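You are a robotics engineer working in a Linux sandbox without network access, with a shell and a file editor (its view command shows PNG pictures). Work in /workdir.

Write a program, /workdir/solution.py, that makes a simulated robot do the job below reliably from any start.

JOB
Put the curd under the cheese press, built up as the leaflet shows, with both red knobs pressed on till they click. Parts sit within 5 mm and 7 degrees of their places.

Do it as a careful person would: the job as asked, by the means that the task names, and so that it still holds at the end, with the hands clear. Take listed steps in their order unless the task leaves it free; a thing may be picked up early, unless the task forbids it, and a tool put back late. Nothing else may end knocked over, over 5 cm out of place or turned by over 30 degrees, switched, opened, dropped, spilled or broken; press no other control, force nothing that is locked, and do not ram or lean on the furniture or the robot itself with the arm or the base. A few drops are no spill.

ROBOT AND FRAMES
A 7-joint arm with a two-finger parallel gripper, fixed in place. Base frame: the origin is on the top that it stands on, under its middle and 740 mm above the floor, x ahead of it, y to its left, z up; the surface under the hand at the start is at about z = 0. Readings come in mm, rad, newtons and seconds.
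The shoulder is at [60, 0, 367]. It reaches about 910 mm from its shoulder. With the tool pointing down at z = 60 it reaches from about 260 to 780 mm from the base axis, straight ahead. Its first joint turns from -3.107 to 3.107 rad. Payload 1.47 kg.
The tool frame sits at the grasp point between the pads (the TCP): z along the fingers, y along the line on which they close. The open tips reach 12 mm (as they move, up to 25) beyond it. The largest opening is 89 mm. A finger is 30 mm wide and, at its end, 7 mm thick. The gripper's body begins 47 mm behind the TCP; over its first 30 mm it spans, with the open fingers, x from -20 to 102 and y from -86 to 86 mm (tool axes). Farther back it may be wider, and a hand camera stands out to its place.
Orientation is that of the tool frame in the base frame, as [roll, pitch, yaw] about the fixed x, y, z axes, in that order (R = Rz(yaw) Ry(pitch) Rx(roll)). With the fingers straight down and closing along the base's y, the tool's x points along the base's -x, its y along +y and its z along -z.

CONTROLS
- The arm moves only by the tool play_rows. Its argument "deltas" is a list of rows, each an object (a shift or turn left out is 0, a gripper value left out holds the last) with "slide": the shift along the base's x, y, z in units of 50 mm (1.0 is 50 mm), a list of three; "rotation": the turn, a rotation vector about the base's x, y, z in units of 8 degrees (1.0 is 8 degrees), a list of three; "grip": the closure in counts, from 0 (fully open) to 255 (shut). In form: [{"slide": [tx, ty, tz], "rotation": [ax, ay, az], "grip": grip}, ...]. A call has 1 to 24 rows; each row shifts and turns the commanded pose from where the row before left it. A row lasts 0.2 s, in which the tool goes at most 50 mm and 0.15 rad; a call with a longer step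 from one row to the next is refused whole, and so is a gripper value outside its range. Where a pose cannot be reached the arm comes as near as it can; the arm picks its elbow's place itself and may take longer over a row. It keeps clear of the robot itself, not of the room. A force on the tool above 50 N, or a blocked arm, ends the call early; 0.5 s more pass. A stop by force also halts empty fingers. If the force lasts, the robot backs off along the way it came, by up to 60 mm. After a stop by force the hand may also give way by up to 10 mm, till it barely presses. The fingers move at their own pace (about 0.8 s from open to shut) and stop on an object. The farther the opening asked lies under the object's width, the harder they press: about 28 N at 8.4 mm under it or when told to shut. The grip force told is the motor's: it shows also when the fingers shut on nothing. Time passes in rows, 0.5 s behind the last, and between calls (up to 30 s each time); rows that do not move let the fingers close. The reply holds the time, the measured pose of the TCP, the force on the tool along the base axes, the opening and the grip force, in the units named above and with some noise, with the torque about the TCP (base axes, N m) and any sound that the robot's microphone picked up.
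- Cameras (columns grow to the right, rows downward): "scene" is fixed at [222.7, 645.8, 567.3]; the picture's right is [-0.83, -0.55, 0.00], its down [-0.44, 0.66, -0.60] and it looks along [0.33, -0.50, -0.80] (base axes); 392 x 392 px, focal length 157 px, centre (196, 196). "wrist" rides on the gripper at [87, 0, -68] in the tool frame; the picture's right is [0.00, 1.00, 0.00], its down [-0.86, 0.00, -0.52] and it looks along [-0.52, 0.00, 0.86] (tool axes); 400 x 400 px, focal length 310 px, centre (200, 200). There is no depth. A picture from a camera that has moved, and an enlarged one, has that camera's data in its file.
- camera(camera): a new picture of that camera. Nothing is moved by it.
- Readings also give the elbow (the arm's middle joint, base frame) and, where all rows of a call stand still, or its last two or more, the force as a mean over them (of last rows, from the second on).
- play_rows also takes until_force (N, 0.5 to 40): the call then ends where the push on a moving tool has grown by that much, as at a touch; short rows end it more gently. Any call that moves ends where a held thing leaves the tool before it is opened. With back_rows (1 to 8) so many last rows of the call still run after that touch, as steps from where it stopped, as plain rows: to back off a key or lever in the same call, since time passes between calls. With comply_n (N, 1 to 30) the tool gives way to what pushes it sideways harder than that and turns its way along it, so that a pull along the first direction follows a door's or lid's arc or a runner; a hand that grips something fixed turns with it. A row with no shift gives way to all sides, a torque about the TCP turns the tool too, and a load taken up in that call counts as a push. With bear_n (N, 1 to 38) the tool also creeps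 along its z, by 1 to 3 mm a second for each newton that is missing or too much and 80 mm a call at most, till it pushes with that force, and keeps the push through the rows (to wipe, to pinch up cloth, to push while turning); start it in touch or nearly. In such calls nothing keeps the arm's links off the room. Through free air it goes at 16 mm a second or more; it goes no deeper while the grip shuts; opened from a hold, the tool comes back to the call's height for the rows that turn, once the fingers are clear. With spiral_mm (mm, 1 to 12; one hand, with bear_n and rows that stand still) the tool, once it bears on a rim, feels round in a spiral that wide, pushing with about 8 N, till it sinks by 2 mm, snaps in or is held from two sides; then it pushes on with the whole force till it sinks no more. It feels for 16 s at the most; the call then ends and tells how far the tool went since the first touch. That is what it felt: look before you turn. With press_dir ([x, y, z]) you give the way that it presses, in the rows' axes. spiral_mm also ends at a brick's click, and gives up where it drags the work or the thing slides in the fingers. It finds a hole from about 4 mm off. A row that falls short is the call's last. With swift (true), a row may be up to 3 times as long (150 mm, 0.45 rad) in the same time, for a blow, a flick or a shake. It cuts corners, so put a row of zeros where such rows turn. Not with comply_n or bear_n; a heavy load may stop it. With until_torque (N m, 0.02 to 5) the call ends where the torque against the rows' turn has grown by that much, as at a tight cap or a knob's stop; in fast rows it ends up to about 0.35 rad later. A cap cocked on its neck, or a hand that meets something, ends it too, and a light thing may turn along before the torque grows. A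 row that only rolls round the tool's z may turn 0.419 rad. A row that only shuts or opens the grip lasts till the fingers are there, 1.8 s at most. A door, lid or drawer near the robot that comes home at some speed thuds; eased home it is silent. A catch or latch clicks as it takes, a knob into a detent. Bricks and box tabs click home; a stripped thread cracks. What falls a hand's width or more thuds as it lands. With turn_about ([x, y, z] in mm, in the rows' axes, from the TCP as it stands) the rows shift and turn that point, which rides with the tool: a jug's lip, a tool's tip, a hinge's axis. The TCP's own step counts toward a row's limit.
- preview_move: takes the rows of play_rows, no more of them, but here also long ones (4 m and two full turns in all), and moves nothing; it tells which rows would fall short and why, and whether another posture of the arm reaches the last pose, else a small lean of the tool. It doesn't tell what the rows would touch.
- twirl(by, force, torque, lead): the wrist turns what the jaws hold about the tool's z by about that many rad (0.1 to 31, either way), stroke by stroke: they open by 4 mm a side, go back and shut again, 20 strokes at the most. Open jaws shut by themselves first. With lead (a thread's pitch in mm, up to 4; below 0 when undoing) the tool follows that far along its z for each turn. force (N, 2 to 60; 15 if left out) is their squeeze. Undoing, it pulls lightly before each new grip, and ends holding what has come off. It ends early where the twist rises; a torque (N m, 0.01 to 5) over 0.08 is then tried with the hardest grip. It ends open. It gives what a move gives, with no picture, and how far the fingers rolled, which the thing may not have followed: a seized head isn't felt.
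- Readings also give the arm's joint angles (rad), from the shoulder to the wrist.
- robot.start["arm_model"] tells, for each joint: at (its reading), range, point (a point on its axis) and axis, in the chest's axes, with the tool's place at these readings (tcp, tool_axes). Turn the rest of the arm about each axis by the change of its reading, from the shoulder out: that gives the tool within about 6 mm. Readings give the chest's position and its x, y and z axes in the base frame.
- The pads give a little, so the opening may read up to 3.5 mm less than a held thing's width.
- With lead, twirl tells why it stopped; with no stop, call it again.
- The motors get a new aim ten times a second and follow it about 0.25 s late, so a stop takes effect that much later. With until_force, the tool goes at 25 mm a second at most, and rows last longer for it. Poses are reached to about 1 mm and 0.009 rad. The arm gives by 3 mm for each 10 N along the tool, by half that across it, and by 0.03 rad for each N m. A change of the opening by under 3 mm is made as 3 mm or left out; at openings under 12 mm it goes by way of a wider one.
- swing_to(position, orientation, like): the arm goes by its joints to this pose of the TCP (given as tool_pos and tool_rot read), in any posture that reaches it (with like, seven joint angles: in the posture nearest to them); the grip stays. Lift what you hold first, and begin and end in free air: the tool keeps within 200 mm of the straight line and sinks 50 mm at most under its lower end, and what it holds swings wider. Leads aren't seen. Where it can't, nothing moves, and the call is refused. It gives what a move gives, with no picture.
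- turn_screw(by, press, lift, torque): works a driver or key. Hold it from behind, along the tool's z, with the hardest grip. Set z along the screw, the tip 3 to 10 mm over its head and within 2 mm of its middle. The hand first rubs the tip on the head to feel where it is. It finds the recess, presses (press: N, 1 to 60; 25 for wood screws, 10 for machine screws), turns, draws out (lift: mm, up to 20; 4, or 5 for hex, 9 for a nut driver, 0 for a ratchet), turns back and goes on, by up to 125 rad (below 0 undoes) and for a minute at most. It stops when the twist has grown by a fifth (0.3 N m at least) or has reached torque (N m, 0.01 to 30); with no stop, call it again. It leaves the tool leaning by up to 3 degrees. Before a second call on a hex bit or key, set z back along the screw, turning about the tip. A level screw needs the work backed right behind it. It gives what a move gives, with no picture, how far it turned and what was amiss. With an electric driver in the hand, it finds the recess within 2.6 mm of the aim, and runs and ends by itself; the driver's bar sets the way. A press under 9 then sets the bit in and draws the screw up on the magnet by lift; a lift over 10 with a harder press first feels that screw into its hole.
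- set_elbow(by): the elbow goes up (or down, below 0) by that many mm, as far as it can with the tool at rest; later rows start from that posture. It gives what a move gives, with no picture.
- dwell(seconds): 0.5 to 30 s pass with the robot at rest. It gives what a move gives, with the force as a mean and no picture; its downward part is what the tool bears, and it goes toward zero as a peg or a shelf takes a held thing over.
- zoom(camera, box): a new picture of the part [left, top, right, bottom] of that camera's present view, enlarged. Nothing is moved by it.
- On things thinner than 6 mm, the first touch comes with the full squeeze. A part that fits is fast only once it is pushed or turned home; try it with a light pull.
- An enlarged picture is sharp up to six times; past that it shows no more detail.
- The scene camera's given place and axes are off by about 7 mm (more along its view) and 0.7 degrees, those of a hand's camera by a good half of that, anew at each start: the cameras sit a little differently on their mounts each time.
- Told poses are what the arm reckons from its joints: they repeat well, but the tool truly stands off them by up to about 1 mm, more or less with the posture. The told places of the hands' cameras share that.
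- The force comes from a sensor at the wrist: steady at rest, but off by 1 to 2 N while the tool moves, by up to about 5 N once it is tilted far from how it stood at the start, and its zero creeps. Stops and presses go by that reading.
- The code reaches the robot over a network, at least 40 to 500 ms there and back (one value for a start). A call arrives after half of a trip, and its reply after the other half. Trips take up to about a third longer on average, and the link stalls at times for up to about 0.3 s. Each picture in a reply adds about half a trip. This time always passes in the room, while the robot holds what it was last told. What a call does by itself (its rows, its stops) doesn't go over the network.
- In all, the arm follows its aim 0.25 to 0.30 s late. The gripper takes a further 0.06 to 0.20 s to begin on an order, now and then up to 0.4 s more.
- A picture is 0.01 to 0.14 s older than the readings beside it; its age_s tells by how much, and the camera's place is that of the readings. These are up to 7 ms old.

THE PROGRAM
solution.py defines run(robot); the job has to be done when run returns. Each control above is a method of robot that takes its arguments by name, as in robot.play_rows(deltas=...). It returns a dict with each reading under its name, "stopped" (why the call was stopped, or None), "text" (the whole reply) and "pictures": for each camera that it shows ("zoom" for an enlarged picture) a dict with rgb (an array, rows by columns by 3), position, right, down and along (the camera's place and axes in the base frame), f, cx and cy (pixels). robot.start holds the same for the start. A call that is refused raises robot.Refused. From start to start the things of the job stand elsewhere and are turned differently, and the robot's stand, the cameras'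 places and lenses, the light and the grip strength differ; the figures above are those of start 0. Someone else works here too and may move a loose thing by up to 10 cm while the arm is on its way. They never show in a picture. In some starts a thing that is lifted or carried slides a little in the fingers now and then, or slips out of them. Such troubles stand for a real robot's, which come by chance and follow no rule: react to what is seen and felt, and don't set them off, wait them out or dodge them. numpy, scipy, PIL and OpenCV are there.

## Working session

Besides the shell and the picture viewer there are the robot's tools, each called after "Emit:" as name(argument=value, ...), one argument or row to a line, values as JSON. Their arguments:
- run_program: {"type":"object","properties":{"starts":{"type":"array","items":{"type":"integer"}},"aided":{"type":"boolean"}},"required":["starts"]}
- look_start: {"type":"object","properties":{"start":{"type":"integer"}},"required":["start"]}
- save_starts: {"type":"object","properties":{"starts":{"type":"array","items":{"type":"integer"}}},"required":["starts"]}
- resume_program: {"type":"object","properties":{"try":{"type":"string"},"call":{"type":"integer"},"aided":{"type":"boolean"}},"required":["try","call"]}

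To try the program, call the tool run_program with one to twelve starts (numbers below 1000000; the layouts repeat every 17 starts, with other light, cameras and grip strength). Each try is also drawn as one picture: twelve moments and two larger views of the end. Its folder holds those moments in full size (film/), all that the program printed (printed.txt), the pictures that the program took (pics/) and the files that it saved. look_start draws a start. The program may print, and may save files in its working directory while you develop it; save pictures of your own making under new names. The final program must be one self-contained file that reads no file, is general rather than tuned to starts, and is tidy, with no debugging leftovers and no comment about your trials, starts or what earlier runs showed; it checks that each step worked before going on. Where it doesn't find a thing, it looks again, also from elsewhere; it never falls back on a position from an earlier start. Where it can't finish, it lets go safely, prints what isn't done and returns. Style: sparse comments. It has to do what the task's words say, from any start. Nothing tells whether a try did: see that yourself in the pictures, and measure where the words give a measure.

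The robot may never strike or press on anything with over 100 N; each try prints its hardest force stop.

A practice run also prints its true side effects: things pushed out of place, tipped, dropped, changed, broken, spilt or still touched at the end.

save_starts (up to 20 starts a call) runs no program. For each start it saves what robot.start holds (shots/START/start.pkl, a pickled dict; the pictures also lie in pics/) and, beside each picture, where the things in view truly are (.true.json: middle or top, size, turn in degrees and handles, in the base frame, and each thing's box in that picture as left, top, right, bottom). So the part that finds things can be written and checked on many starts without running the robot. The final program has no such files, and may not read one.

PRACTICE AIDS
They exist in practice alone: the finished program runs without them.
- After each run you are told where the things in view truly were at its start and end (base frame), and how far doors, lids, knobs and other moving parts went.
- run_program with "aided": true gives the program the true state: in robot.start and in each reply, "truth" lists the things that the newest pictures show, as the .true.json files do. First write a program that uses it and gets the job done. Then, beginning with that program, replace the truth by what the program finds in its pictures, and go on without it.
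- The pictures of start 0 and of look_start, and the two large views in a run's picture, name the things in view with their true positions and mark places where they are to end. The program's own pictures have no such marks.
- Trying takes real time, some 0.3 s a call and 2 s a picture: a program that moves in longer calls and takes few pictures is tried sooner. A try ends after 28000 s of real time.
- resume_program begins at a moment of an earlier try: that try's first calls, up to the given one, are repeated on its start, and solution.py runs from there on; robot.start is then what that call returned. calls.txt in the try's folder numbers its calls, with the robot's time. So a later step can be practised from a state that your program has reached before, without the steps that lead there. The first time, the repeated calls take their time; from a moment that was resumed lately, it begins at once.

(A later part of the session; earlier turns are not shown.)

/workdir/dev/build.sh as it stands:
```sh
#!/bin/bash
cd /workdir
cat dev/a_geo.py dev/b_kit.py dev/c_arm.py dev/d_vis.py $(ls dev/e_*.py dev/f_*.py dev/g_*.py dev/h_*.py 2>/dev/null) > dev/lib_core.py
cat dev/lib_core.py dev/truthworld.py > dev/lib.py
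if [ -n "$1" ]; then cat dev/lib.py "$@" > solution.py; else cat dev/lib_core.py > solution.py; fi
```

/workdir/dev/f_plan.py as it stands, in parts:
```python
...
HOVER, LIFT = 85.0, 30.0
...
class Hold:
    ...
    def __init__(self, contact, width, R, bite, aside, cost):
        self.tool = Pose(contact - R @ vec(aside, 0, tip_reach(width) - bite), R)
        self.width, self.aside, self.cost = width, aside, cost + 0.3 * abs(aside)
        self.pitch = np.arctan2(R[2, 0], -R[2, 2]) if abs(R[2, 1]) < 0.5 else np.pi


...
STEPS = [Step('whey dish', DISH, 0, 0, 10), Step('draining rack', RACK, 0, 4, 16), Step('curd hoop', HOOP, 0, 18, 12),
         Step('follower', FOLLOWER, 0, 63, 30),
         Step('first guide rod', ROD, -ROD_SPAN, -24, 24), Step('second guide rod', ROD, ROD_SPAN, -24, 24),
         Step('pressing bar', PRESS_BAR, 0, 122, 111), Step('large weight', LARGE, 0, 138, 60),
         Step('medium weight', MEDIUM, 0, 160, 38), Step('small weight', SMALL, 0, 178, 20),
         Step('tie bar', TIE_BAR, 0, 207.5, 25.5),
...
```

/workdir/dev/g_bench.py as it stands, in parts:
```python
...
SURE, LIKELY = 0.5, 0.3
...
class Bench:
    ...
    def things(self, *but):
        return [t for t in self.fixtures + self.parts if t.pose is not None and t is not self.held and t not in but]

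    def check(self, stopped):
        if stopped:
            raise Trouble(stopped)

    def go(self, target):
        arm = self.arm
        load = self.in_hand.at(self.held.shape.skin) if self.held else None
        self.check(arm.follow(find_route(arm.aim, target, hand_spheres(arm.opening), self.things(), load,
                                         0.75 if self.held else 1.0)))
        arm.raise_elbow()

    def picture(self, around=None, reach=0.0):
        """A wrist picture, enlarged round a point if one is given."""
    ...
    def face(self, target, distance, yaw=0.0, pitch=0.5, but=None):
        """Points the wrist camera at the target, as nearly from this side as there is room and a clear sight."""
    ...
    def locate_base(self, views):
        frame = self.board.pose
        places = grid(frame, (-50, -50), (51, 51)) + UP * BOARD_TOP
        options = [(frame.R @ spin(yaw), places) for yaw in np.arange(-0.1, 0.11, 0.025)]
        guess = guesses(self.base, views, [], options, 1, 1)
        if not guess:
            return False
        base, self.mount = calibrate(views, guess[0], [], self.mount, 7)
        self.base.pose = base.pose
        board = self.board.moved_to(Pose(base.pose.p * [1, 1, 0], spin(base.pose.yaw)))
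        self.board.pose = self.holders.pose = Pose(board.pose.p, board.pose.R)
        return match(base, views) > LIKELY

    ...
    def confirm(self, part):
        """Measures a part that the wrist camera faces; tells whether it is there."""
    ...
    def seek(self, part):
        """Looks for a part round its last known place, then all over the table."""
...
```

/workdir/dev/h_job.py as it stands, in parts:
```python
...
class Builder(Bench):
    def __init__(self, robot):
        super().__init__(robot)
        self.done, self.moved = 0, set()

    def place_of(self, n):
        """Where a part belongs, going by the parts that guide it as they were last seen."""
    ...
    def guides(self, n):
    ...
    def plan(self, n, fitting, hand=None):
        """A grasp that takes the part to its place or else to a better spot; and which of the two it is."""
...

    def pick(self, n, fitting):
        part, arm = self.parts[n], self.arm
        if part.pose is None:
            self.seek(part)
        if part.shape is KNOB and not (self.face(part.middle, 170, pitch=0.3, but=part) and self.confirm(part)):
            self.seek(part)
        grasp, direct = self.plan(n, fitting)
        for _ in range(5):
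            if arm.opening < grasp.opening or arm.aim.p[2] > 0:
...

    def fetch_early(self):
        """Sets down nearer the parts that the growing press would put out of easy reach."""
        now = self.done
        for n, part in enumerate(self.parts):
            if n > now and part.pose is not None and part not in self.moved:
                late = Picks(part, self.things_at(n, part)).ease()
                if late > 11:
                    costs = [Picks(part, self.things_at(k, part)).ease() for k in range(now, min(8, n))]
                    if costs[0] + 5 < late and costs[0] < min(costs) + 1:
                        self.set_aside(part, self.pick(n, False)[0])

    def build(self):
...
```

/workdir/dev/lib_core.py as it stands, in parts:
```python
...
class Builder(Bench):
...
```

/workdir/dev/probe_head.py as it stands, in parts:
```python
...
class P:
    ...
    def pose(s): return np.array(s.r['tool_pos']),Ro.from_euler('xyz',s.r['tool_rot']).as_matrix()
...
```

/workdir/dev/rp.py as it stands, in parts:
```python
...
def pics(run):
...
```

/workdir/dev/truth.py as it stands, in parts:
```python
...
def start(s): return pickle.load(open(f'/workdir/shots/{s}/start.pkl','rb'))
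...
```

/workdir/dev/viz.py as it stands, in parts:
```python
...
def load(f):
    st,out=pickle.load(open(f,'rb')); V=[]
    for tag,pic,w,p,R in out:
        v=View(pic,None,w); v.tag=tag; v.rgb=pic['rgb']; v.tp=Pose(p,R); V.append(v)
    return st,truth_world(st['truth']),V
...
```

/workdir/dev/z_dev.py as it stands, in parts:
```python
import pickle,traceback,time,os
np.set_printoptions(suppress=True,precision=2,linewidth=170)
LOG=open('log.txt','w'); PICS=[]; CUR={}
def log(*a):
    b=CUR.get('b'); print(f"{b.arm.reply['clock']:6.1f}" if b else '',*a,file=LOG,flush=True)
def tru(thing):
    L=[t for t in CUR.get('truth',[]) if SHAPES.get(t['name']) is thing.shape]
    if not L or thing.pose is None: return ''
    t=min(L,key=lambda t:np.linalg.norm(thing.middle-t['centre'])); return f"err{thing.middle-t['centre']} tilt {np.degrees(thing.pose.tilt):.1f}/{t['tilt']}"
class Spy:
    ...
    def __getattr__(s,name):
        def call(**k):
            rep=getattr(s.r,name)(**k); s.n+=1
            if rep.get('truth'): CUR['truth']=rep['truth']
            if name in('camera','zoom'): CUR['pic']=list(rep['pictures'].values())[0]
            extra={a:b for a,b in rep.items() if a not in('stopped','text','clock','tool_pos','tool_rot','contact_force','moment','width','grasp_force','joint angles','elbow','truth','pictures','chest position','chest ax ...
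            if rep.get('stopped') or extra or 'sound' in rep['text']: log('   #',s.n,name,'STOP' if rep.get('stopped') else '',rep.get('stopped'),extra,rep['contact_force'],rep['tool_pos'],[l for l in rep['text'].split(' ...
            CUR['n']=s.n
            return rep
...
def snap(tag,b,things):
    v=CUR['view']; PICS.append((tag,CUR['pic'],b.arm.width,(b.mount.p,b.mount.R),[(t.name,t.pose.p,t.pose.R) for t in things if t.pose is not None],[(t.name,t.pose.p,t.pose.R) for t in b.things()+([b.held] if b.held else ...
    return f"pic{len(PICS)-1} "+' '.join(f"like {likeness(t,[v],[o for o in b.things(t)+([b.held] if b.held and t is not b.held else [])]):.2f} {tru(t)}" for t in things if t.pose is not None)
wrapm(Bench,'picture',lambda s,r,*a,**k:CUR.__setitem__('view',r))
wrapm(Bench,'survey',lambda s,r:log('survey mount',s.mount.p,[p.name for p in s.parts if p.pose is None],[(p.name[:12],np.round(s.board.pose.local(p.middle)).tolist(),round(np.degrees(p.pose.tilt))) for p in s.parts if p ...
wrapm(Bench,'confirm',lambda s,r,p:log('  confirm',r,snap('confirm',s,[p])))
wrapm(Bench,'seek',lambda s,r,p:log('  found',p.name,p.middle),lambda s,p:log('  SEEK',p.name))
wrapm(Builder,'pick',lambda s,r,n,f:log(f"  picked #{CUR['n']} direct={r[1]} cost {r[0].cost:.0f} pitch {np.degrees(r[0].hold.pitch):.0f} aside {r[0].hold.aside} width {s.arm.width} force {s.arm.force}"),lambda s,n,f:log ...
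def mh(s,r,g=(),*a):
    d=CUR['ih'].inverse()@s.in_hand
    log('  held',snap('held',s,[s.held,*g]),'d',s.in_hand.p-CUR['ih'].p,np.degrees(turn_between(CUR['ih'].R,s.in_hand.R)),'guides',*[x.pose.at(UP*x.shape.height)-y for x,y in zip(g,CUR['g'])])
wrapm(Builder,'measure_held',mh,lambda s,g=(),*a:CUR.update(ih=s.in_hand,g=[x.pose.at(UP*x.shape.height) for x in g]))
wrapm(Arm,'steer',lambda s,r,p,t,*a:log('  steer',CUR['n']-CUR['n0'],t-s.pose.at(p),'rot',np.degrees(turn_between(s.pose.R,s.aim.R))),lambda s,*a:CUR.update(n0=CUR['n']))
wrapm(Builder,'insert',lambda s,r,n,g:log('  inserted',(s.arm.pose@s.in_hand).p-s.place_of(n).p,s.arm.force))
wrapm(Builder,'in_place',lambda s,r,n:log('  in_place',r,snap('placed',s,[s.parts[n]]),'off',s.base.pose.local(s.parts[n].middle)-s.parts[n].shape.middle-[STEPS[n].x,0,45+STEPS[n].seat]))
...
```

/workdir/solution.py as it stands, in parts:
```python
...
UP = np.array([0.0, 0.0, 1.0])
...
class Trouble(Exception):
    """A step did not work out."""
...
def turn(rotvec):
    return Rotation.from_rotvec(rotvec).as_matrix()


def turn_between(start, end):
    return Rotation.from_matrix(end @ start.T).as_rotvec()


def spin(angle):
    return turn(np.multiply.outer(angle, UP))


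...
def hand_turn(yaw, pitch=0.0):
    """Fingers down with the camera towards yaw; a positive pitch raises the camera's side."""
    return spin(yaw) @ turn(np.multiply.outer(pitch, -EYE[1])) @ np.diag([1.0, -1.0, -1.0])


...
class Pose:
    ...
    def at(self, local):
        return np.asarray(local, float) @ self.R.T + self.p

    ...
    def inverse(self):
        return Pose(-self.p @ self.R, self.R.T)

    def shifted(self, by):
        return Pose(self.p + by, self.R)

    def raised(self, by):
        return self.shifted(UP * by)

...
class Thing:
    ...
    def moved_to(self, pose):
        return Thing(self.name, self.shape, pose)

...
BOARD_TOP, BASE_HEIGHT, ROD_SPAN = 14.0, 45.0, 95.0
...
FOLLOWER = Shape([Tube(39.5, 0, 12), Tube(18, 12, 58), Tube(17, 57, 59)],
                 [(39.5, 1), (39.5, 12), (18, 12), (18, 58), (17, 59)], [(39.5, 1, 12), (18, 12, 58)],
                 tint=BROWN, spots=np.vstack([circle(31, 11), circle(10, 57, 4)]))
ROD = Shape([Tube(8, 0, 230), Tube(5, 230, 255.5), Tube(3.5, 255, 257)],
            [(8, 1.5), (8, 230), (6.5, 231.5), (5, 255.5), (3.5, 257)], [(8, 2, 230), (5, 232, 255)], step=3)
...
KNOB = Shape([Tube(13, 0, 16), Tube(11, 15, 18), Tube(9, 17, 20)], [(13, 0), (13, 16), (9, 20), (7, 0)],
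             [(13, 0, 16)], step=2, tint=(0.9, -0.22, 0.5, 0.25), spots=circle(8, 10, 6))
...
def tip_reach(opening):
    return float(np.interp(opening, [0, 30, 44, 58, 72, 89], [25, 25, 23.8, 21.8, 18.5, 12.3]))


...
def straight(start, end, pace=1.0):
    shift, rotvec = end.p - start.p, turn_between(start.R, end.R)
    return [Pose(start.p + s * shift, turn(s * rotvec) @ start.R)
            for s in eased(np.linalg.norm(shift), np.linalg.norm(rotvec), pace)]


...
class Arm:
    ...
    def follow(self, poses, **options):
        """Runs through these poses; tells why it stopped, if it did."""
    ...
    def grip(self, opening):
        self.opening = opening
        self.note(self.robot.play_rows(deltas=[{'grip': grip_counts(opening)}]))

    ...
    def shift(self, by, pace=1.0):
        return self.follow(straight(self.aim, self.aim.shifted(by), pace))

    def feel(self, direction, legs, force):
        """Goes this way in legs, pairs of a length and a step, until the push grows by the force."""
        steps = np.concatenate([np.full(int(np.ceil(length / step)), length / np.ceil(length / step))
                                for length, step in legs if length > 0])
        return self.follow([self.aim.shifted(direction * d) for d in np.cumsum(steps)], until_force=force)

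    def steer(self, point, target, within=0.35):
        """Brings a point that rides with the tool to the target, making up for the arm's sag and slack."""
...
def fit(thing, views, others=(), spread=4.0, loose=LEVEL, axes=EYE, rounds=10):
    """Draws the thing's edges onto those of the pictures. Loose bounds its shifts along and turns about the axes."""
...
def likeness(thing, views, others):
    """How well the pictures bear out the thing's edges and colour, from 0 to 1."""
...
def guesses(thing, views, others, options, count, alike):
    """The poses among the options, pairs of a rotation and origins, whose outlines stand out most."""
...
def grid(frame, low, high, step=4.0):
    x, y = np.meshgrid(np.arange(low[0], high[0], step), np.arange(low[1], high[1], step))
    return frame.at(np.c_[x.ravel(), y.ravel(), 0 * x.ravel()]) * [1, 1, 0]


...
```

```bash
cd /workdir/dev; python - <<'E'
def sub(f,a,b,n=1):
    s=open(f).read(); assert a in s,(f,a); open(f,'w').write(s.replace(a,b,n))
sub('f_plan.py',"self.width, self.aside, self.cost = width, aside, cost + 0.3 * abs(aside)","self.contact, self.width, self.aside, self.cost = contact, width, aside, cost + 0.3 * abs(aside)")
sub('g_bench.py','''        board = self.board.moved_to(Pose(base.pose.p * [1, 1, 0], spin(base.pose.yaw)))
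        self.board.pose = self.holders.pose = Pose(board.pose.p, board.pose.R)
''','''        self.board.pose = self.holders.pose = Pose(base.pose.p * [1, 1, 0], spin(base.pose.yaw))
''')
s=open('h_job.py').read()
i=s.index('    def pick(self'); j=s.index('    def fetch_early')
s=s[:i]+'''    def approach(self, n, fitting):
        """Brings the open hand over the part and measures it from there, until the plan stays the same."""
        part = self.parts[n]
        if part.pose is None:
            self.seek(part)
        elif part.shape is KNOB and not (self.face(part.middle, 170, pitch=0.3, but=part) and self.confirm(part)):
            self.seek(part)
        grasp, direct = self.plan(n, fitting)
        for _ in range(5):
            self.arm.grip(grasp.opening)
            self.go(grasp.hover)
            seen = self.confirm(part)
            if not seen:
                self.seek(part)
            before, (grasp, direct) = grasp, self.plan(n, fitting, grasp.tool.R)
            if (seen and np.linalg.norm(grasp.hover.p - before.hover.p) < 10 and grasp.opening == before.opening
                    and np.linalg.norm(turn_between(grasp.tool.R, before.tool.R)) < 0.14):
                return grasp, direct
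        raise Trouble('it could not be measured well')

    def pick(self, n, fitting):
        """Takes a part up; tells whether this grasp can take it to its place."""
        arm, (grasp, direct) = self.arm, self.approach(n, fitting)
        along = grasp.tool.axis
        near = grasp.tool.shifted(-along * 45)
        self.check(arm.follow(straight(arm.aim, near)) or arm.steer(np.zeros(3), near.p, 0.7))
        if arm.feel(along, [(37, 5), (8, 2.7)], 5) and (grasp.tool.p - arm.pose.p) @ along > 3:
            arm.shift(-along * 50)
            raise Trouble('the fingers met something')
        arm.grip(0)
        if abs(arm.width - grasp.hold.width) > 4.5 or arm.width < 1.5:
            arm.grip(grasp.opening)
            arm.shift(-along * HOVER)
            raise Trouble('the fingers missed it')
        self.held, self.grasp, self.in_hand = self.parts[n], grasp, arm.pose.inverse() @ grasp.start
        self.in_hand.p[1] -= self.in_hand.at(grasp.hold.contact)[1]
        arm.opening = grasp.hold.width
        self.check(arm.shift(UP * LIFT, 0.4))
        return direct

    def carry(self, pose):
        self.go(pose @ self.in_hand.inverse())

    def measure_held(self, guides=()):
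        """Measures how the part sits in the fingers and, in the same picture, the parts that are to guide it."""
        part, tool, pinch, others = self.held, self.arm.pose, self.grasp.hold.contact, self.things()
        part.pose = tool @ self.in_hand
        views = [self.picture(part.middle, part.shape.reach + 25)]
        if part.shape is ROD:
            views.append(self.picture(part.pose.p, 50))

        def settle(guess, spread):
            found = fit(guess, views, others, spread, (3, 0.2, 3, 0.01, 0.1, 0.05), tool.R, pivot=pinch)
            return likeness(found, views, others), found

        score, found = settle(part, 3)
        if score < SURE:
            places = part.pose.at(pinch) + grid(Pose(), (-12, -8), (13, 25), 2)[:, [0, 2, 1]] @ tool.R.T
            turns = [turn(angle * tool.R[:, 1]) @ part.pose.R for angle in np.arange(-0.6, 0.61, 0.04)]
            slid = guesses(part, views, [], [(R, places - R @ pinch) for R in turns], 8, 8)
            score, found = max([(score + 0.05, found)] + [settle(guess, 2) for guess in slid], key=lambda pair: pair[0])
        if score < LIKELY:
            raise Trouble('it is not seen in the fingers')
        part.pose, self.in_hand = found.pose, tool.inverse() @ found.pose
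        for guide in guides:
            seen = fit(guide, views, self.things(guide) + [part], 1.2, (0.3, 0.3, 0.2, 0.0005, 0.0005, 0.001))
            if likeness(seen, views, self.things(guide) + [part]) > LIKELY:
                guide.pose = seen.pose

    def let_go(self):
        arm, part = self.arm, self.held
        part.pose = arm.pose @ self.in_hand
        arm.grip(self.grasp.opening)
        self.held = None
        self.check(arm.shift(-arm.aim.axis * HOVER, 0.6))

    def set_aside(self, goal):
        part = self.held
        self.carry(goal.raised(LIFT))
        self.measure_held()
        self.check(self.arm.follow(straight(self.arm.aim, goal.raised(8) @ self.in_hand.inverse())))
        self.arm.feel(-UP, [(14, 1.5)], 3)
        self.let_go()
        self.moved.add(part)
        if goal.tilt < 1:
            part.pose = Pose(part.middle * [1, 1, 0] + UP * BOARD_TOP, spin(part.pose.yaw))

    def insert(self, n):
        """Lowers the held part into its place."""
        step, arm = STEPS[n], self.arm
        facing = Pose(R=self.place_of(n).R.T @ self.grasp.goal.R)
        facing.p = step.shape.middle - facing.at(step.shape.middle)

        def over(height):
            return (self.place_of(n) @ facing).raised(height)

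        def gap():
            return (arm.pose @ self.in_hand).at(step.shape.middle)[2] - over(0).at(step.shape.middle)[2]

        self.carry(over(step.guided + 22))
        for attempt in range(4):
            self.measure_held(self.guides(n))
            self.check(arm.follow(straight(arm.aim, over(step.guided + 5) @ self.in_hand.inverse(), 0.5)))
            self.measure_held(self.guides(n))
            self.check(arm.steer(self.in_hand.p, over(step.guided + 4).p))
            arm.feel(-UP, [(10, 2), (step.guided - 11, 5), (10, 1.25)], 3 if step.shape is FOLLOWER else 8)
            if gap() < (step.guided - 2.5 if step.shape is KNOB else 4):
                return
            self.check(arm.shift(UP * (step.guided + 15 - gap()), 0.4))
        raise Trouble('it does not go in')

    def in_place(self, n):
        """Looks whether a part sits where it belongs."""
        part, goal = self.parts[n], self.place_of(n)
        views = [self.picture(part.middle, part.shape.reach + 18)]
        if part.shape is ROD:
            views.append(self.picture(goal.at(UP * 235), 40))
            found = fit(part.moved_to(goal), views, self.things(part), 3, (0.05, 0.05, 0.03, 0.05, 0.05, 1), pivot=UP * 10)
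        else:
            found = fit(part, views, self.things(part), 3, (10, 10, 5, 0.05, 0.05, 0.1))
        part.pose = found.pose
        return (likeness(found, views, self.things(part)) > LIKELY
                and np.linalg.norm(found.middle - goal.at(part.shape.middle)) < 4.5)

    def press_home(self, n):
        knob, arm = self.parts[n], self.arm
        arm.grip(0)
        top = knob.pose.at(UP * KNOB.height)
        R = spin(np.arctan2(arm.aim.R[1, 0], arm.aim.R[0, 0])) @ hand_turn(0)
        self.check(arm.follow(straight(arm.aim, Pose(top + UP * (tip_reach(0) + 6), R))))
        arm.feel(-UP, [(36, 1.5)], 38)
        arm.shift(UP * (top[2] + HOVER - arm.aim.p[2]))
        arm.grip(40)

    def fit_part(self, n):
        for _ in range(4):
            if self.pick(n, True):
                self.insert(n)
                self.let_go()
                if STEPS[n].shape is KNOB:
                    self.press_home(n)
                    self.parts[n].pose = self.place_of(n)
                if not self.in_place(n):
                    raise Trouble('it does not sit in its place')
                return
            self.set_aside(self.grasp.goal)
        raise Trouble('it could not be turned upright')

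'''+s[j:]
s=s.replace('''                        self.set_aside(part, self.pick(n, False)[0])''','''                        self.pick(n, False)
                        self.set_aside(self.grasp.goal)''').replace("self.done, self.moved = 0, set()","self.done, self.moved, self.grasp = 0, set(), None")
open('h_job.py','w').write(s)

s=open('z_dev.py').read()
i=s.index('            extra='); j=s.index("            CUR['n']=s.n")
s=s[:i]+'''            extra={a[:24]:b for a,b in rep.items() if a not in('stopped','text','clock','tool_pos','tool_rot','contact_force','moment','width','grasp_force','joint angles','elbow','truth','pictures','chest position','chest axes') and b and not a.startswith(('joints allow','mean force','stopped in row'))}
            if name=='set_elbow': extra={}
            if rep.get('stopped') or extra: log('   #',s.n,name,(rep.get('stopped') or '').replace('the force on the tool changed by as much as was asked','touch').replace("; commanded pose now lies on the row's line",'')[:150],extra or '','F',rep['contact_force'],'w',rep['width'])
'''+s[j:]
s=s.replace('''direct={r[1]} cost {r[0].cost:.0f} pitch {np.degrees(r[0].hold.pitch):.0f} aside {r[0].hold.aside}''','''direct={r} cost {s.grasp.cost:.0f} pitch {np.degrees(s.grasp.hold.pitch):.0f} aside {s.grasp.hold.aside}''')
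s=s.replace("lambda s,r,n,g:log('  inserted',(s.arm.pose@s.in_hand).p-s.place_of(n).p","lambda s,r,n:log('  inserted',(s.arm.pose@s.in_hand).at(s.held.shape.middle)-s.place_of(n).at(s.held.shape.middle)")
s=s.replace('''"err{thing.middle-t['centre']} tilt''','''"err{np.round(thing.middle-t['centre'],1)} tilt''')
s=s.replace("precision=2","precision=1")
s=s.replace('''    v=CUR['view']; PICS.append((tag,CUR['pic'],b.arm.width,(b.mount.p,b.mount.R),[(t.name,t.pose.p,t.pose.R) for t in things if t.pose is not None],[(t.name,t.pose.p,t.pose.R) for t in b.things()+([b.held] if b.held else [])],CUR.get('truth'),(b.arm.pose.p,b.arm.pose.R)))
''','''    v=CUR['view']
    for pic in CUR['pics'][-2 if things[0].shape is ROD and tag!='confirm' else -1:]:
        PICS.append((tag,pic,b.arm.width,(b.mount.p,b.mount.R),[(t.name,t.pose.p,t.pose.R) for t in things if t.pose is not None],[(t.name,t.pose.p,t.pose.R) for t in b.things()+([b.held] if b.held else [])],CUR.get('truth'),(b.arm.pose.p,b.arm.pose.R)))
''').replace("CUR['pic']=list(rep['pictures'].values())[0]","CUR['pics']=CUR.get('pics',[])[-1:]+[list(rep['pictures'].values())[0]]")
s=s.replace("'d',s.in_hand.p-CUR['ih'].p,","'d',s.in_hand.at(s.grasp.hold.contact)-CUR['ih'].at(s.grasp.hold.contact),")
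open('z_dev.py','w').write(s)
E
./build.sh dev/z_dev.py; python -c "import ast;ast.parse(open('/workdir/solution.py').read())"
```

```text
(no output)
```

Emit:
run_program(
  starts=[9],
  aided=true,
)

```text
start 9: the program ran to its end; ended at 481 s after 276 calls; force stops 0; side effects: none; picture: runs/012_start9/film.png
truly, at the start (base frame, mm): cheese press base middle [349.0, 292.0, 42.0], turned 89.0 degrees; guide rod middle [281.0, 88.0, 143.0], turned 89.0 degrees; guide rod middle [287.0, 498.0, 143.0], turned 89.0 degrees; whey dish middle [270.0, -84.0, 24.0], turned -79.0 degrees; draining rack middle [470.0, -68.0, 27.0], turned 68.0 degrees; curd hoop middle [483.0, 80.0, 52.0], turned 2.0 degrees; press follower middle [540.0, 200.0, 44.0], turned 1.0 degrees; pressing bar middle [393.0, 626.0, 62.0], turned 179.0 degrees; large iron weight middle [464.0, 535.0, 25.0], turned 89.0 degrees; medium iron weight middle [463.0, 450.0, 23.0], turned 89.0 degrees; small iron weight middle [493.0, 337.0, 22.0], turned 87.0 degrees; top tie bar middle [541.0, 439.0, 31.0], turned 89.0 degrees; rod end knob middle [344.0, 469.0, 24.0], turned -89.0 degrees; rod end knob middle [392.0, 680.0, 24.0], turned 55.0 degrees; dairy board middle [409.0, 291.0, 17.0], turned 89.0 degrees
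truly, at the end (base frame, mm): cheese press base middle [349.0, 292.0, 42.0], turned 89.0 degrees; guide rod middle [350.0, 197.0, 164.0], turned 103.0 degrees; guide rod middle [350.0, 387.0, 164.0], turned 77.0 degrees; whey dish middle [350.0, 292.0, 69.0], turned -73.0 degrees; draining rack middle [351.0, 293.0, 76.0], turned 90.0 degrees; curd hoop middle [350.0, 293.0, 114.0], turned 35.0 degrees; press follower middle [351.0, 294.0, 151.0], turned 24.0 degrees; pressing bar middle [350.0, 293.0, 219.0], turned 91.0 degrees; large iron weight middle [350.0, 293.0, 208.0], turned 83.0 degrees; medium iron weight middle [351.0, 294.0, 228.0], turned 133.0 degrees; small iron weight middle [351.0, 293.0, 245.0], turned 125.0 degrees; top tie bar middle [352.0, 293.0, 274.0], turned 91.0 degrees; rod end knob middle [353.0, 197.0, 291.0], turned 157.0 degrees; rod end knob middle [392.0, 680.0, 24.0], turned 55.0 degrees; dairy board middle [409.0, 291.0, 17.0], turned 89.0 degrees; cheese press leaflet middle [94.0, 363.0, 133.0], turned 96.0 degrees
FAILED at 11 Trouble('it does not sit in its place')
```

```bash
cd /workdir/runs/012_start9; cut -c1-250 log.txt | grep -v steer
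```

```text
  70.0 survey mount [ 0.6  1.7 -1. ] [] [('first knob', [177.0, 7.0, 27.0], 0), ('second knob', [389.0, -38.0, 27.0], 0)]
  70.0 PICK whey dish #25
  80.0   confirm True pic0 like 0.67 err[0.1 0.6 0.3] tilt 0.0/0
  88.8   picked #34 direct=True cost 7 pitch -15 aside 0 width 4.8 force [ 0.1  0.3 -1.3]
  95.1   held pic1 like 0.73 err[-0.5  0.1  0.5] tilt 0.2/1 like 0.77 err[-0.1  0.4  0.5] tilt 0.0/0 d [ 0.5  0.  -0.3] [ 0.  0. -0.] guides [ 0.1 -0.1 -0.1]
  96.5   held pic2 like 0.63 err[-0.3 -0.4  0.8] tilt 0.2/1 like 0.76 err[-0.1  0.3  0.5] tilt 0.0/0 d [-0.  -0.1 -0.7] [-0.1 -0.1  0. ] guides [ 0.  -0.  -0.1]
  98.5    # 42 play_rows stopped in row 12: touch; the commanded pose now lies on the row's line, as far along as the tool got  F [-0.3, -0.1, 0.4] w 4.8
 101.4   inserted [-0.4 -0.5  0.6] [-0.3 -0.1  0.4]
 104.3   in_place True pic3 like 0.66 err[0.5 1.  1. ] tilt 0.7/0 off [ 0.7 -0.6 -0. ]
 104.3 PICK draining rack #45
 108.5   confirm True pic4 like 0.80 err[-0.3  0.2  0.3] tilt 0.1/0
 117.1   picked #53 direct=True cost 7 pitch 0 aside 0 width 4.8 force [ 0.3  0.  -0.5]
 123.8   held pic5 like 0.75 err[-0.1  0.3  0. ] tilt 0.3/0 like 0.60 err[0.2 1.1 1. ] tilt 0.7/0 d [-0.1 -0.6 -0.2] [-0.   0.2 -0.4] guides [-0.3  0.1  0.1]
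 125.2   held pic6 like 0.74 err[-0.5 -0.5  0.5] tilt 0.4/0 like 0.50 err[0.1 1.1 1. ] tilt 0.7/0 d [0.2 0.1 0.3] [-0.1  0.1  0.1] guides [-0.1  0.  -0. ]
 128.0    # 62 play_rows stopped in row 14: touch; the commanded pose now lies on the row's line, as far along as the tool got  F [-0.3, 0.0, 0.5] w 4.8
 131.5   inserted [ 0.7  0.2 -0.6] [-0.3  0.   0.5]
 134.6   in_place True pic7 like 0.80 err[0.2 0.4 0.1] tilt 0.2/0 off [ 1.1 -1.3 -0.9]
 134.6 PICK curd hoop #65
 140.7   confirm True pic8 like 0.78 err[-0.1  0.7  0.8] tilt 0.0/0
 144.5   confirm True pic9 like 0.74 err[0.2 0.5 0.6] tilt 0.1/0
 153.6   picked #76 direct=True cost 2 pitch -7 aside 0 width 6.4 force [ 0.3  0.  -3.1]
 157.7   held pic10 like 0.65 err[0.  0.8 0.7] tilt 0.4/0 like 0.57 err[0.2 0.6 0.1] tilt 0.2/0 d [-0.6 -0.6 -0.1] [ 0.  0. -0.] guides [-0.   0.2 -0. ]
 159.1   held pic11 like 0.70 err[0.4 0.4 1.1] tilt 0.3/0 like 0.60 err[0.  0.5 0.1] tilt 0.2/0 d [ 0.1 -0.2  0.6] [-0.1  0.1  0. ] guides [-0.1 -0.1  0. ]
 161.8    # 84 play_rows stopped in row 14: touch; the commanded pose now lies on the row's line, as far along as the tool got  F [0.3, -0.2, -2.2] w 6.4
 165.4   inserted [-0.2 -0.6 -0.5] [ 0.3 -0.2 -2.2]
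 168.5   in_place True pic12 like 0.73 err[0.  1.1 0.6] tilt 0.3/0 off [ 0.8 -1.1  0.2]
 168.5 PICK follower #87
 173.4   confirm True pic13 like 0.60 err[-0.5  0.9  0.7] tilt 0.1/0
 181.8   picked #94 direct=True cost 4 pitch 0 aside 0 width 35.6 force [ 0.2  0.2 -0.9]
 186.1   held pic14 like 0.61 err[-0.2  0.3  0.9] tilt 0.2/0 like 0.59 err[-0.1  1.1  0.7] tilt 0.3/0 d [ 0.1 -0.3  0.1] [ 0.2 -0.   0. ] guides [-0.1 -0.   0. ]
 187.5   held pic15 like 0.60 err[-0.4 -0.1  1.4] tilt 0.3/0 like 0.23 err[-0.1  1.1  0.7] tilt 0.3/0 d [-0.2 -0.  -0.1] [-0.1  0.1  0. ] guides [0. 0. 0.]
 187.5    # 99 play_rows stopped in row 16: touch; the commanded pose now lies on the row's line, as far along as the tool got  F [0.4, -0.1, 0.8] w 35.6
 191.5   inserted [-0.3  0.2  0. ] [ 0.4 -0.1  0.8]
 194.6   in_place True pic16 like 0.66 err[-0.9 -0.5 -0.7] tilt 0.6/0 off [ 0.3 -0.2 -1.1]
 194.6 PICK first guide rod #102
 201.2   confirm True pic17 like 0.53 err[-1.2 -0.2 -0.4] tilt 0.1/0
 209.9   picked #110 direct=True cost 4 pitch -15 aside 0 width 16.0 force [ 0.3  0.  -1.2]
 213.0   held pic19 like 0.59 err[-2.1 -1.4 -0.5] tilt 1.2/0 like 0.79 err[-0.   0.7  0.4] tilt 0.0/0 d [-2.1 -0.4  1.8] [-0.   1.2  0. ] guides [ 0.1  0.4 -0.1]
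 214.5   held pic21 like 0.58 err[-2.4 -1.  -1. ] tilt 0.6/1 like 0.81 err[0.1 0.8 0.4] tilt 0.0/0 d [-0.8 -0.1  0.3] [ 0.   0.2 -0. ] guides [ 0.1  0.1 -0. ]
 219.7   inserted [-0.9  0.6 -1.7] [-0.5  0.   4.5]
 223.2   in_place True pic23 like 0.73 err[-0.3  0.4  0.3] tilt 0.2/0 off [-0.3  0.2 -0. ]
 223.2 PICK second guide rod #122
 229.8   confirm True pic24 like 0.47 err[-1.5 -1.5 -1.9] tilt 0.1/0
 238.6   picked #130 direct=True cost 2 pitch 0 aside 0 width 16.0 force [ 0.3  0.3 -1.1]
 241.6   held pic26 like 0.61 err[-0.5 -0.4  0. ] tilt 1.0/1 like 0.83 err[-0.1  0.6  0.4] tilt 0.0/0 d [-0.2 -0.3 -1.2] [-0.2  0.9  0. ] guides [-0.2 -0.2  0.1]
 243.2   held pic28 like 0.73 err[-0.8 -1.  -0.2] tilt 0.4/1 like 0.80 err[-0.2  0.7  0.4] tilt 0.0/0 d [-0.1  0.   0.2] [-0. -0.  0.] guides [-0.   0.1  0. ]
 249.1   inserted [-0.1  0.4 -1.5] [-0.6  0.3  5.2]
 252.6   in_place True pic30 like 0.66 err[0.  0.5 0.5] tilt 0.1/0 off [-0.1  0.1 -0. ]
 252.6 PICK pressing bar #143
 260.7   confirm True pic31 like 0.73 err[0.1 0.8 1. ] tilt 0.1/0
 269.2   picked #152 direct=True cost 4 pitch 7 aside 0 width 10.0 force [ 0.2  0.5 -1.3]
 277.5   held pic32 like 0.68 err[-0.5  0.7  0.5] tilt 0.7/1 like 0.39 err[-0.3  1.4  0.3] tilt 0.2/0 like 0.58 err[-0.1  0.5  0.5] tilt 0.1/0 d [ 0.1 -0.2  0.3] [-0.2 -0.3 -0.1] guides [ 0.  -0.1  0. ] [-0.1  0.   0. ]
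 279.0   held pic33 like 0.68 err[-1.1  0.8  0.8] tilt 0.3/0 like 0.37 err[-0.4  1.4  0.3] tilt 0.2/0 like 0.56 err[-0.2  0.6  0.5] tilt 0.1/0 d [-0.4 -0.2  0.2] [-0.1  0.1 -0. ] guides [-0.1  0.1  0. ] [-0.1  0.  -0. ]
 287.1    # 162 play_rows stopped in row 9: touch; the commanded pose now lies on the row's line, as far along as the tool got  F [-0.1, 0.5, 1.1] w 10.0
 289.9   inserted [ 0.9  0.4 -0.4] [-0.1  0.5  1.1]
 292.8   in_place True pic34 like 0.66 err[0.1 0.3 0.9] tilt 0.0/0 off [-0.3 -0.2 -0.1]
 292.8 PICK large weight #165
 301.3   confirm True pic35 like 0.80 err[-0.4  0.5  0.2] tilt 0.0/0
 311.1   picked #173 direct=True cost 7 pitch 0 aside 0 width 57.6 force [ 0.2  0.7 -3.9]
 317.9   held pic36 like 0.76 err[-0.3 -0.3  0.1] tilt 0.3/0 like 0.73 err[0.  0.3 0.8] tilt 0.0/0 d [-0.5 -0.4 -0.6] [-0.   0.1  0. ] guides [-0.1  0.  -0. ]
 319.4   held pic37 like 0.75 err[-0.8  0.4  0.9] tilt 0.2/0 like 0.75 err[0.2 0.3 0.8] tilt 0.0/0 d [0.6 0.  0.1] [ 0.1 -0.  -0. ] guides [ 0.2 -0.  -0. ]
 321.3    # 181 play_rows stopped in row 23: touch; the commanded pose now lies on the row's line, as far along as the tool got  F [0.5, 0.3, -1.9] w 57.6
 326.6   inserted [ 0.1  0.7 -0.4] [ 0.5  0.3 -1.9]
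 329.7   in_place True pic38 like 0.75 err[-0.7 -0.2 -0.1] tilt 0.1/0 off [ 0.3 -0.5 -1. ]
 329.7 PICK medium weight #184
 336.6   confirm True pic39 like 0.80 err[-0.4  0.8  0.4] tilt 0.0/0
 347.2   picked #193 direct=True cost 8 pitch -7 aside 0 width 48.0 force [ 0.4  0.4 -2. ]
 353.9   held pic40 like 0.70 err[-0.7 -0.3 -0.1] tilt 0.3/0 like 0.64 err[-0.7  0.6  0.6] tilt 0.0/0 d [-0.4 -0.3 -0. ] [-0.  -0.2  0. ] guides [ 0.1  0.4 -0.2]
 355.4   held pic41 like 0.63 err[-0.6  0.   0.9] tilt 0.3/0 like 0.69 err[-0.7  0.8  0.6] tilt 0.0/0 d [ 0.4 -0.1 -0.5] [ 0.  0. -0.] guides [ 0.   0.1 -0. ]
 356.4    # 200 play_rows stopped in row 19: touch; the commanded pose now lies on the row's line, as far along as the tool got  F [0.1, 0.3, -1.4] w 48.0
 361.1   inserted [ 0.3  0.2 -0.2] [ 0.1  0.3 -1.4]
 364.0   in_place True pic42 like 0.76 err[-0.1  0.3  0.2] tilt 0.3/0 off [ 0.8 -1.  -0.8]
 364.0 PICK small weight #203
 368.3   confirm True pic43 like 0.78 err[-0.9  0.7  0.6] tilt 0.0/0
 379.1   picked #213 direct=True cost 7 pitch 0 aside 0 width 37.2 force [ 0.2  0.5 -1.2]
 384.0   held pic44 like 0.61 err[-0.4 -0.3  0.6] tilt 0.2/0 like 0.62 err[-0.5  1.   0.5] tilt 0.0/0 d [-0.1 -0.2  0.3] [-0.  -0.1 -0. ] guides [ 0.2  0.2 -0.1]
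 385.4   held pic45 like 0.61 err[-0.   0.2  0.6] tilt 0.5/0 like 0.65 err[-0.6  0.9  0.5] tilt 0.0/0 d [ 0.1 -0.4 -0.2] [-0.1  0.4  0. ] guides [-0.1 -0.   0. ]
 391.9   inserted [ 0.7  0.5 -0.6] [-0.4 -0.7  5.7]
 395.4   in_place True pic46 like 0.80 err[-0.2  0.3  0.2] tilt 0.2/0 off [ 0.8 -0.9 -0.7]
 395.4 PICK tie bar #224
 401.0   confirm True pic47 like 0.80 err[-0.2  0.7 -0.1] tilt 0.0/0
 409.2   picked #232 direct=True cost 5 pitch 0 aside 0 width 27.9 force [ 0.7  0.4 -0.9]
 414.5   held pic48 like 0.77 err[-0.5  0.3 -0.1] tilt 0.4/0 like 0.00 err[-0.4  0.4  0.3] tilt 0.2/0 like 0.00 err[-0.2  0.6  0.5] tilt 0.1/0 d [-0.  -0.1 -0.2] [-0.1  0.4  0.2] guides [0. 0. 0.] [0. 0. 0.]
 415.9   held pic49 like 0.76 err[ 0.1  0.4 -0.2] tilt 0.5/0 like 0.00 err[-0.4  0.4  0.3] tilt 0.2/0 like 0.00 err[-0.2  0.6  0.5] tilt 0.1/0 d [ 0.  -0.   0.2] [-0.   0.1  0. ] guides [0. 0. 0.] [0. 0. 0.]
 422.4   inserted [ 1.2  0.9 -0.7] [0.2 0.3 6.8]
 425.9   in_place True pic50 like 0.74 err[-0.6  1.   0.2] tilt 0.2/0 off [ 0.5 -0.5 -0.2]
 425.9 PICK first knob #243
 431.3   confirm True pic51 like 0.83 err[-0.1  0.2  0.6] tilt 0.0/0
 435.5   confirm True pic52 like 0.78 err[-0.  -1.1 -1.3] tilt 0.0/0
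 439.4   confirm True pic53 like 0.78 err[ 0.  -0.9 -1.2] tilt 0.0/0
 450.9   picked #259 direct=True cost 15 pitch -15 aside -4 width 26.0 force [ 0.6  0.6 -0.1]
 459.6   held pic54 like 0.68 err[-0.9  0.6  1. ] tilt 0.6/0 like 0.60 err[-0.3  0.4  0.3] tilt 0.2/0 d [-0.9 -0.2 -1.5] [-0.3 -0.6  0.1] guides [ 0.1 -0.  -0.1]
 461.0   held pic55 like 0.70 err[-1.3  0.4  0.9] tilt 0.3/1 like 0.38 err[-0.2  0.4  0.2] tilt 0.2/0 d [ 0.2 -0.1 -0.4] [ 0. -0. -0.] guides [ 0.  0. -0.]
 463.7    # 268 play_rows stopped in row 14: touch; the commanded pose now lies on the row's line, as far along as the tool got  F [0.4, 0.7, 0.6] w 26.0
 467.1   inserted [ 0.5 -0.2  2. ] [0.4 0.7 0.6]
 472.9    # 273 play_rows stopped in row 24: touch; the commanded pose now lies on the row's line, as far along as the tool got {'heard': 'snap'} F [0.3, 0.2, 2.8] w 0.0
 481.3   in_place False pic56 like 0.80 err[-0.3  0.7  0.9] tilt 1.1/1 off [ 0.3 -5.   0.5]
 481.3 Traceback (most recent call last):
  File "solution.py", line 1542, in run
    try: b.build(); print('done',b.done)
         ~~~~~~~^^
  File "solution.py", line 1468, in build
    self.fit_part(n)
    ~~~~~~~~~~~~~^^^
  File "solution.py", line 1446, in fit_part
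    raise Trouble('it does not sit in its place')
<run_path>.Trouble: it does not sit in its place
```

View /workdir/runs/012_start9/film.png

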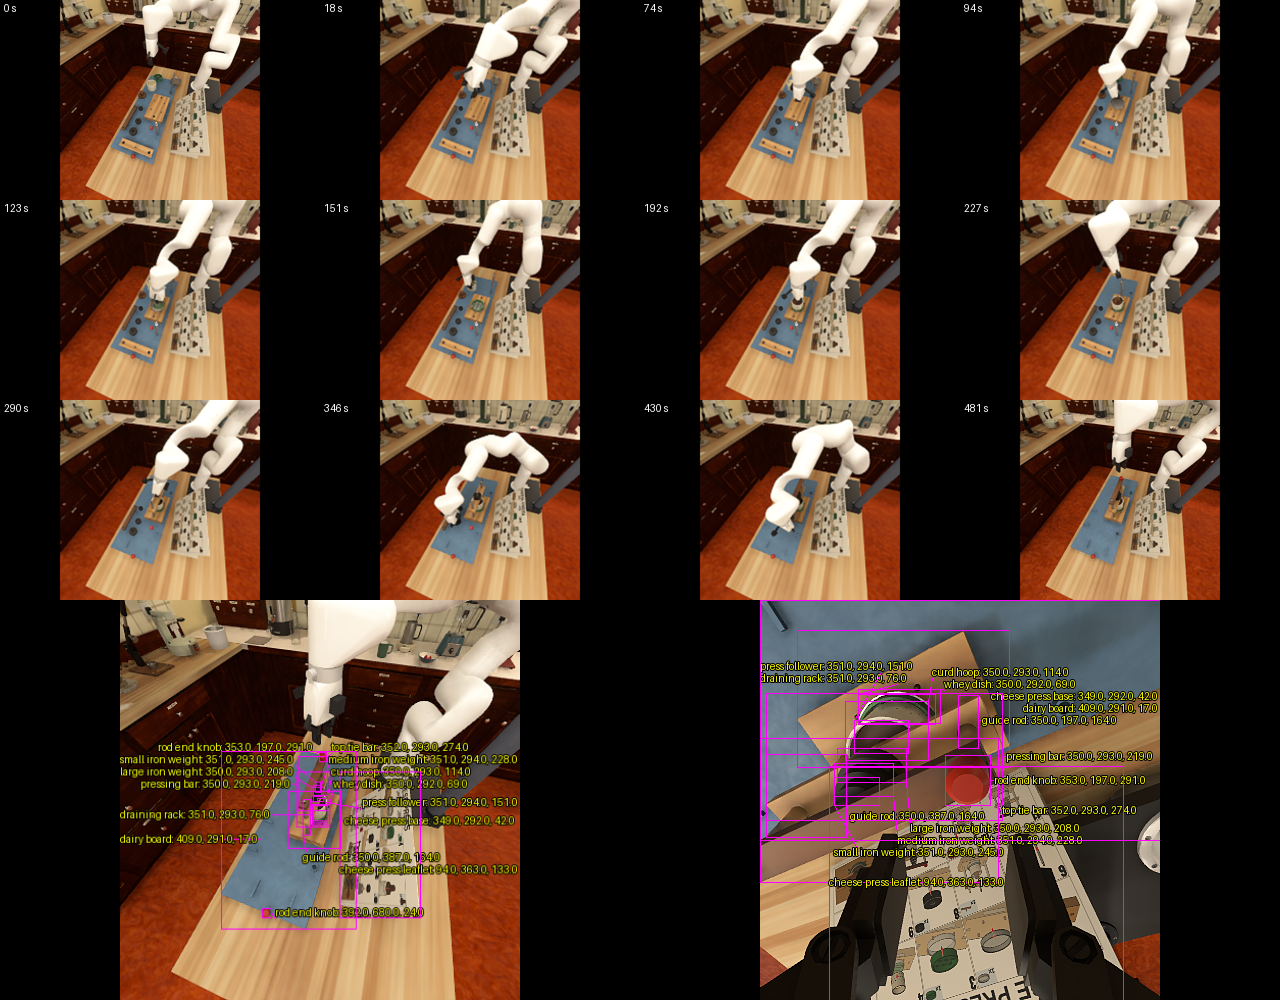

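```bash
cd /workdir/runs/012_start9; tail -14 calls.txt; cd ../../dev; cat > mkstate.py <<'E'
# usage: mkstate.py run pic done  -> state_lit.py (from pics.pkl)
import pickle,glob,sys,base64
run,i,done=sys.argv[1],int(sys.argv[2]),int(sys.argv[3])
tag,pic,w,m,fitted,al,truth,tp=pickle.load(open(glob.glob(f'/workdir/runs/{run}*/pics.pkl')[0],'rb'))[i]
st=dict(mount=(m[0].tolist(),m[1].tolist()),things=[(n,p.tolist(),R.tolist()) for n,p,R in al],done=done,moved=[],f=310)
open('state_lit.py','w').write(f'STATE={st!r}\n')
E
python mkstate.py 012 55 11
cat > z_press.py <<'E'
def run(robot):
    robot.start.setdefault('pictures',{}).setdefault('wrist',robot.camera(camera='wrist')['pictures']['wrist'])
    b=Builder(Spy(robot)); CUR['b']=b; CUR['n']=0; restore(b); arm=b.arm
    knob=b.parts[11]; knob.pose=b.place_of(11).raised(2)
    def show(tag):
        b.picture(knob.middle,30); log(tag,[(t['centre'],t['tilt']) for t in CUR['truth'] if 'knob' in t['name'] or 'bar' in t['name']],[t['yaw'] for t in CUR['truth'] if 'bar' in t['name']])
    show('before')
    arm.grip(0); top=knob.pose.at(UP*20)
    R = spin(np.arctan2(arm.aim.R[1, 0], arm.aim.R[0, 0])) @ hand_turn(0)
    arm.follow(straight(arm.aim, Pose(top + UP * (tip_reach(0) + 6), R)))
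    log('top',top,arm.pose.p)
    for k in range(14):
        arm.shift(-UP*1.5,0.1); log(k,arm.pose.p-top,arm.aim.p-top,np.degrees(turn_between(arm.aim.R,arm.pose.R)),arm.force,arm.reply['moment'],arm.reply.get('heard'))
        if arm.force[2]>38: break
    show('pressed')
    arm.shift(UP*80,0.4); show('after')
E
cat >> z_dev.py <<'E'
def restore(b):
    b.mount=Pose(*STATE['mount']); D={t.name:t for t in b.fixtures+b.parts}
    for n,p,R in STATE['things']: D[n].pose=Pose(p,R)
    b.done=STATE['done']; b.moved={D[n] for n in STATE['moved']}
E
./build.sh dev/state_lit.py dev/z_dev.py dev/z_press.py
```

```text
263 461.0 s play_rows
264 461.1 s zoom
265 462.0 s play_rows
266 462.9 s play_rows
267 463.7 s play_rows
268 467.1 s play_rows
269 468.2 s play_rows
270 470.0 s play_rows
271 471.3 s play_rows
272 472.9 s play_rows
273 478.3 s play_rows
274 479.8 s play_rows
275 481.3 s play_rows
276 481.4 s zoom
```

Emit:
resume_program(
  try="012_start9",
  call=270,
  aided=true,
)

```text
start 9: the program ran to its end; ended at 490 s after 21 calls; force stops 0; side effects: none; picture: runs/013_start9/film.png
truly, at the start (base frame, mm): cheese press base middle [349.0, 292.0, 42.0], turned 89.0 degrees; guide rod middle [281.0, 88.0, 143.0], turned 89.0 degrees; guide rod middle [287.0, 498.0, 143.0], turned 89.0 degrees; whey dish middle [270.0, -84.0, 24.0], turned -79.0 degrees; draining rack middle [470.0, -68.0, 27.0], turned 68.0 degrees; curd hoop middle [483.0, 80.0, 52.0], turned 2.0 degrees; press follower middle [540.0, 200.0, 44.0], turned 1.0 degrees; pressing bar middle [393.0, 626.0, 62.0], turned 179.0 degrees; large iron weight middle [464.0, 535.0, 25.0], turned 89.0 degrees; medium iron weight middle [463.0, 450.0, 23.0], turned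 89.0 degrees; small iron weight middle [493.0, 337.0, 22.0], turned 87.0 degrees; top tie bar middle [541.0, 439.0, 31.0], turned 89.0 degrees; rod end knob middle [344.0, 469.0, 24.0], turned -89.0 degrees; rod end knob middle [392.0, 680.0, 24.0], turned 55.0 degrees; dairy board middle [409.0, 291.0, 17.0], turned 89.0 degrees
truly, at the end (base frame, mm): cheese press base middle [349.0, 292.0, 42.0], turned 89.0 degrees; guide rod middle [348.0, 197.0, 164.0], turned 103.0 degrees; guide rod middle [350.0, 387.0, 164.0], turned 77.0 degrees; whey dish middle [350.0, 292.0, 69.0], turned -73.0 degrees; draining rack middle [351.0, 293.0, 76.0], turned 90.0 degrees; curd hoop middle [350.0, 293.0, 114.0], turned 35.0 degrees; press follower middle [351.0, 294.0, 151.0], turned 23.0 degrees; pressing bar middle [350.0, 293.0, 219.0], turned 90.0 degrees; large iron weight middle [350.0, 293.0, 208.0], turned 82.0 degrees; medium iron weight middle [350.0, 293.0, 228.0], turned 131.0 degrees; small iron weight middle [350.0, 293.0, 245.0], turned 123.0 degrees; top tie bar middle [350.0, 292.0, 274.0], turned 89.0 degrees; rod end knob middle [348.0, 196.0, 292.0], turned 157.0 degrees; rod end knob middle [392.0, 680.0, 24.0], turned 55.0 degrees; dairy board middle [409.0, 291.0, 17.0], turned 89.0 degrees; cheese press leaflet middle [94.0, 363.0, 133.0], turned 96.0 degrees
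```

```bash
cd /workdir/runs/013_start9; cut -c1-260 log.txt
```

```text
 470.0 before [([350.0, 293.0, 219.0], 0), ([350.0, 292.0, 274.0], 0), ([348.0, 196.0, 292.0], 0), ([392.0, 680.0, 24.0], 0)] [89.0, 89.0]
 473.2 top [347.6 197.  303.4] [347.1 197.4 334.6]
 474.2 0 [-0.6 -0.  28.8] [ 0.   0.  29.5] [-0.2 -0.2 -0.2] [0.5 0.7 0.3] [-0.08, 0.09, 0.0] None
 475.3 1 [-0.6  0.1 27.9] [ 0.  0. 28.] [-0.2 -0.2 -0.2] [0.7 0.5 0.3] [-0.05, 0.11, 0.0] None
 476.3 2 [-0.5  0.1 25.8] [ 0.   0.  26.5] [-0.2 -0.2 -0.2] [0.3 0.7 0. ] [-0.08, 0.04, -0.01] None
 477.4 3 [-0.7 -0.  24.6] [ 0.  0. 25.] [-0.2 -0.2 -0.2] [0.3 0.7 0.1] [-0.09, 0.06, 0.0] None
 478.4 4 [-0.4  0.1 23.3] [ 0.   0.  23.5] [-0.2 -0.2 -0.2] [0.6 0.7 1.4] [-0.08, 0.11, 0.0] None
 479.4 5 [ 0.   0.4 23.2] [ 0.  0. 22.] [-0.1 -0.3 -0.2] [0.5 0.6 4.1] [-0.07, 0.12, 0.0] None
 480.5 6 [-0.3  0.6 23.1] [ 0.   0.  20.5] [-0.  -0.3 -0.2] [0.6 0.5 5.6] [-0.06, 0.13, 0.0] None
 481.5 7 [ 0.2  0.6 23.1] [ 0.  0. 19.] [-0.  -0.3 -0.2] [0.4 0.3 8.9] [-0.05, 0.11, -0.01] None
 482.6 8 [ 0.6  0.9 23. ] [ 0.   0.  17.5] [ 0.1 -0.3 -0.2] [ 0.4  0.4 10.4] [-0.06, 0.12, 0.0] None
 483.6 9 [ 1.7  1.4 22.9] [ 0.  0. 16.] [ 0.1 -0.5 -0.2] [ 0.2  0.5 13.5] [-0.08, 0.13, -0.01] None
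 484.6 10 [ 2.3  1.6 22.9] [ 0.   0.  14.5] [ 0.3 -0.6 -0.2] [ 0.   0.7 16.7] [-0.1, 0.11, -0.01] None
 485.7 11 [ 3.   1.9 22.9] [ 0.  0. 13.] [ 0.3 -0.7 -0.2] [ 0.3  0.6 18.2] [-0.09, 0.15, 0.0] None
 486.7 12 [ 3.5  2.6 22.7] [ 0.   0.  11.5] [ 0.4 -0.8 -0.2] [ 0.1  0.4 21. ] [-0.07, 0.09, -0.01] None
 487.8 13 [ 3.4  3.  22.7] [ 0.  0. 10.] [ 0.4 -1.  -0.2] [ 0.5  0.3 22.5] [-0.06, 0.09, 0.0] None
 487.8 pressed [([350.0, 293.0, 219.0], 0), ([352.0, 294.0, 274.0], 1), ([352.0, 199.0, 292.0], 1), ([392.0, 680.0, 24.0], 0)] [90.0, 90.0]
 490.2 after [([350.0, 293.0, 219.0], 0), ([350.0, 292.0, 274.0], 0), ([348.0, 196.0, 292.0], 0), ([392.0, 680.0, 24.0], 0)] [90.0, 89.0]
```

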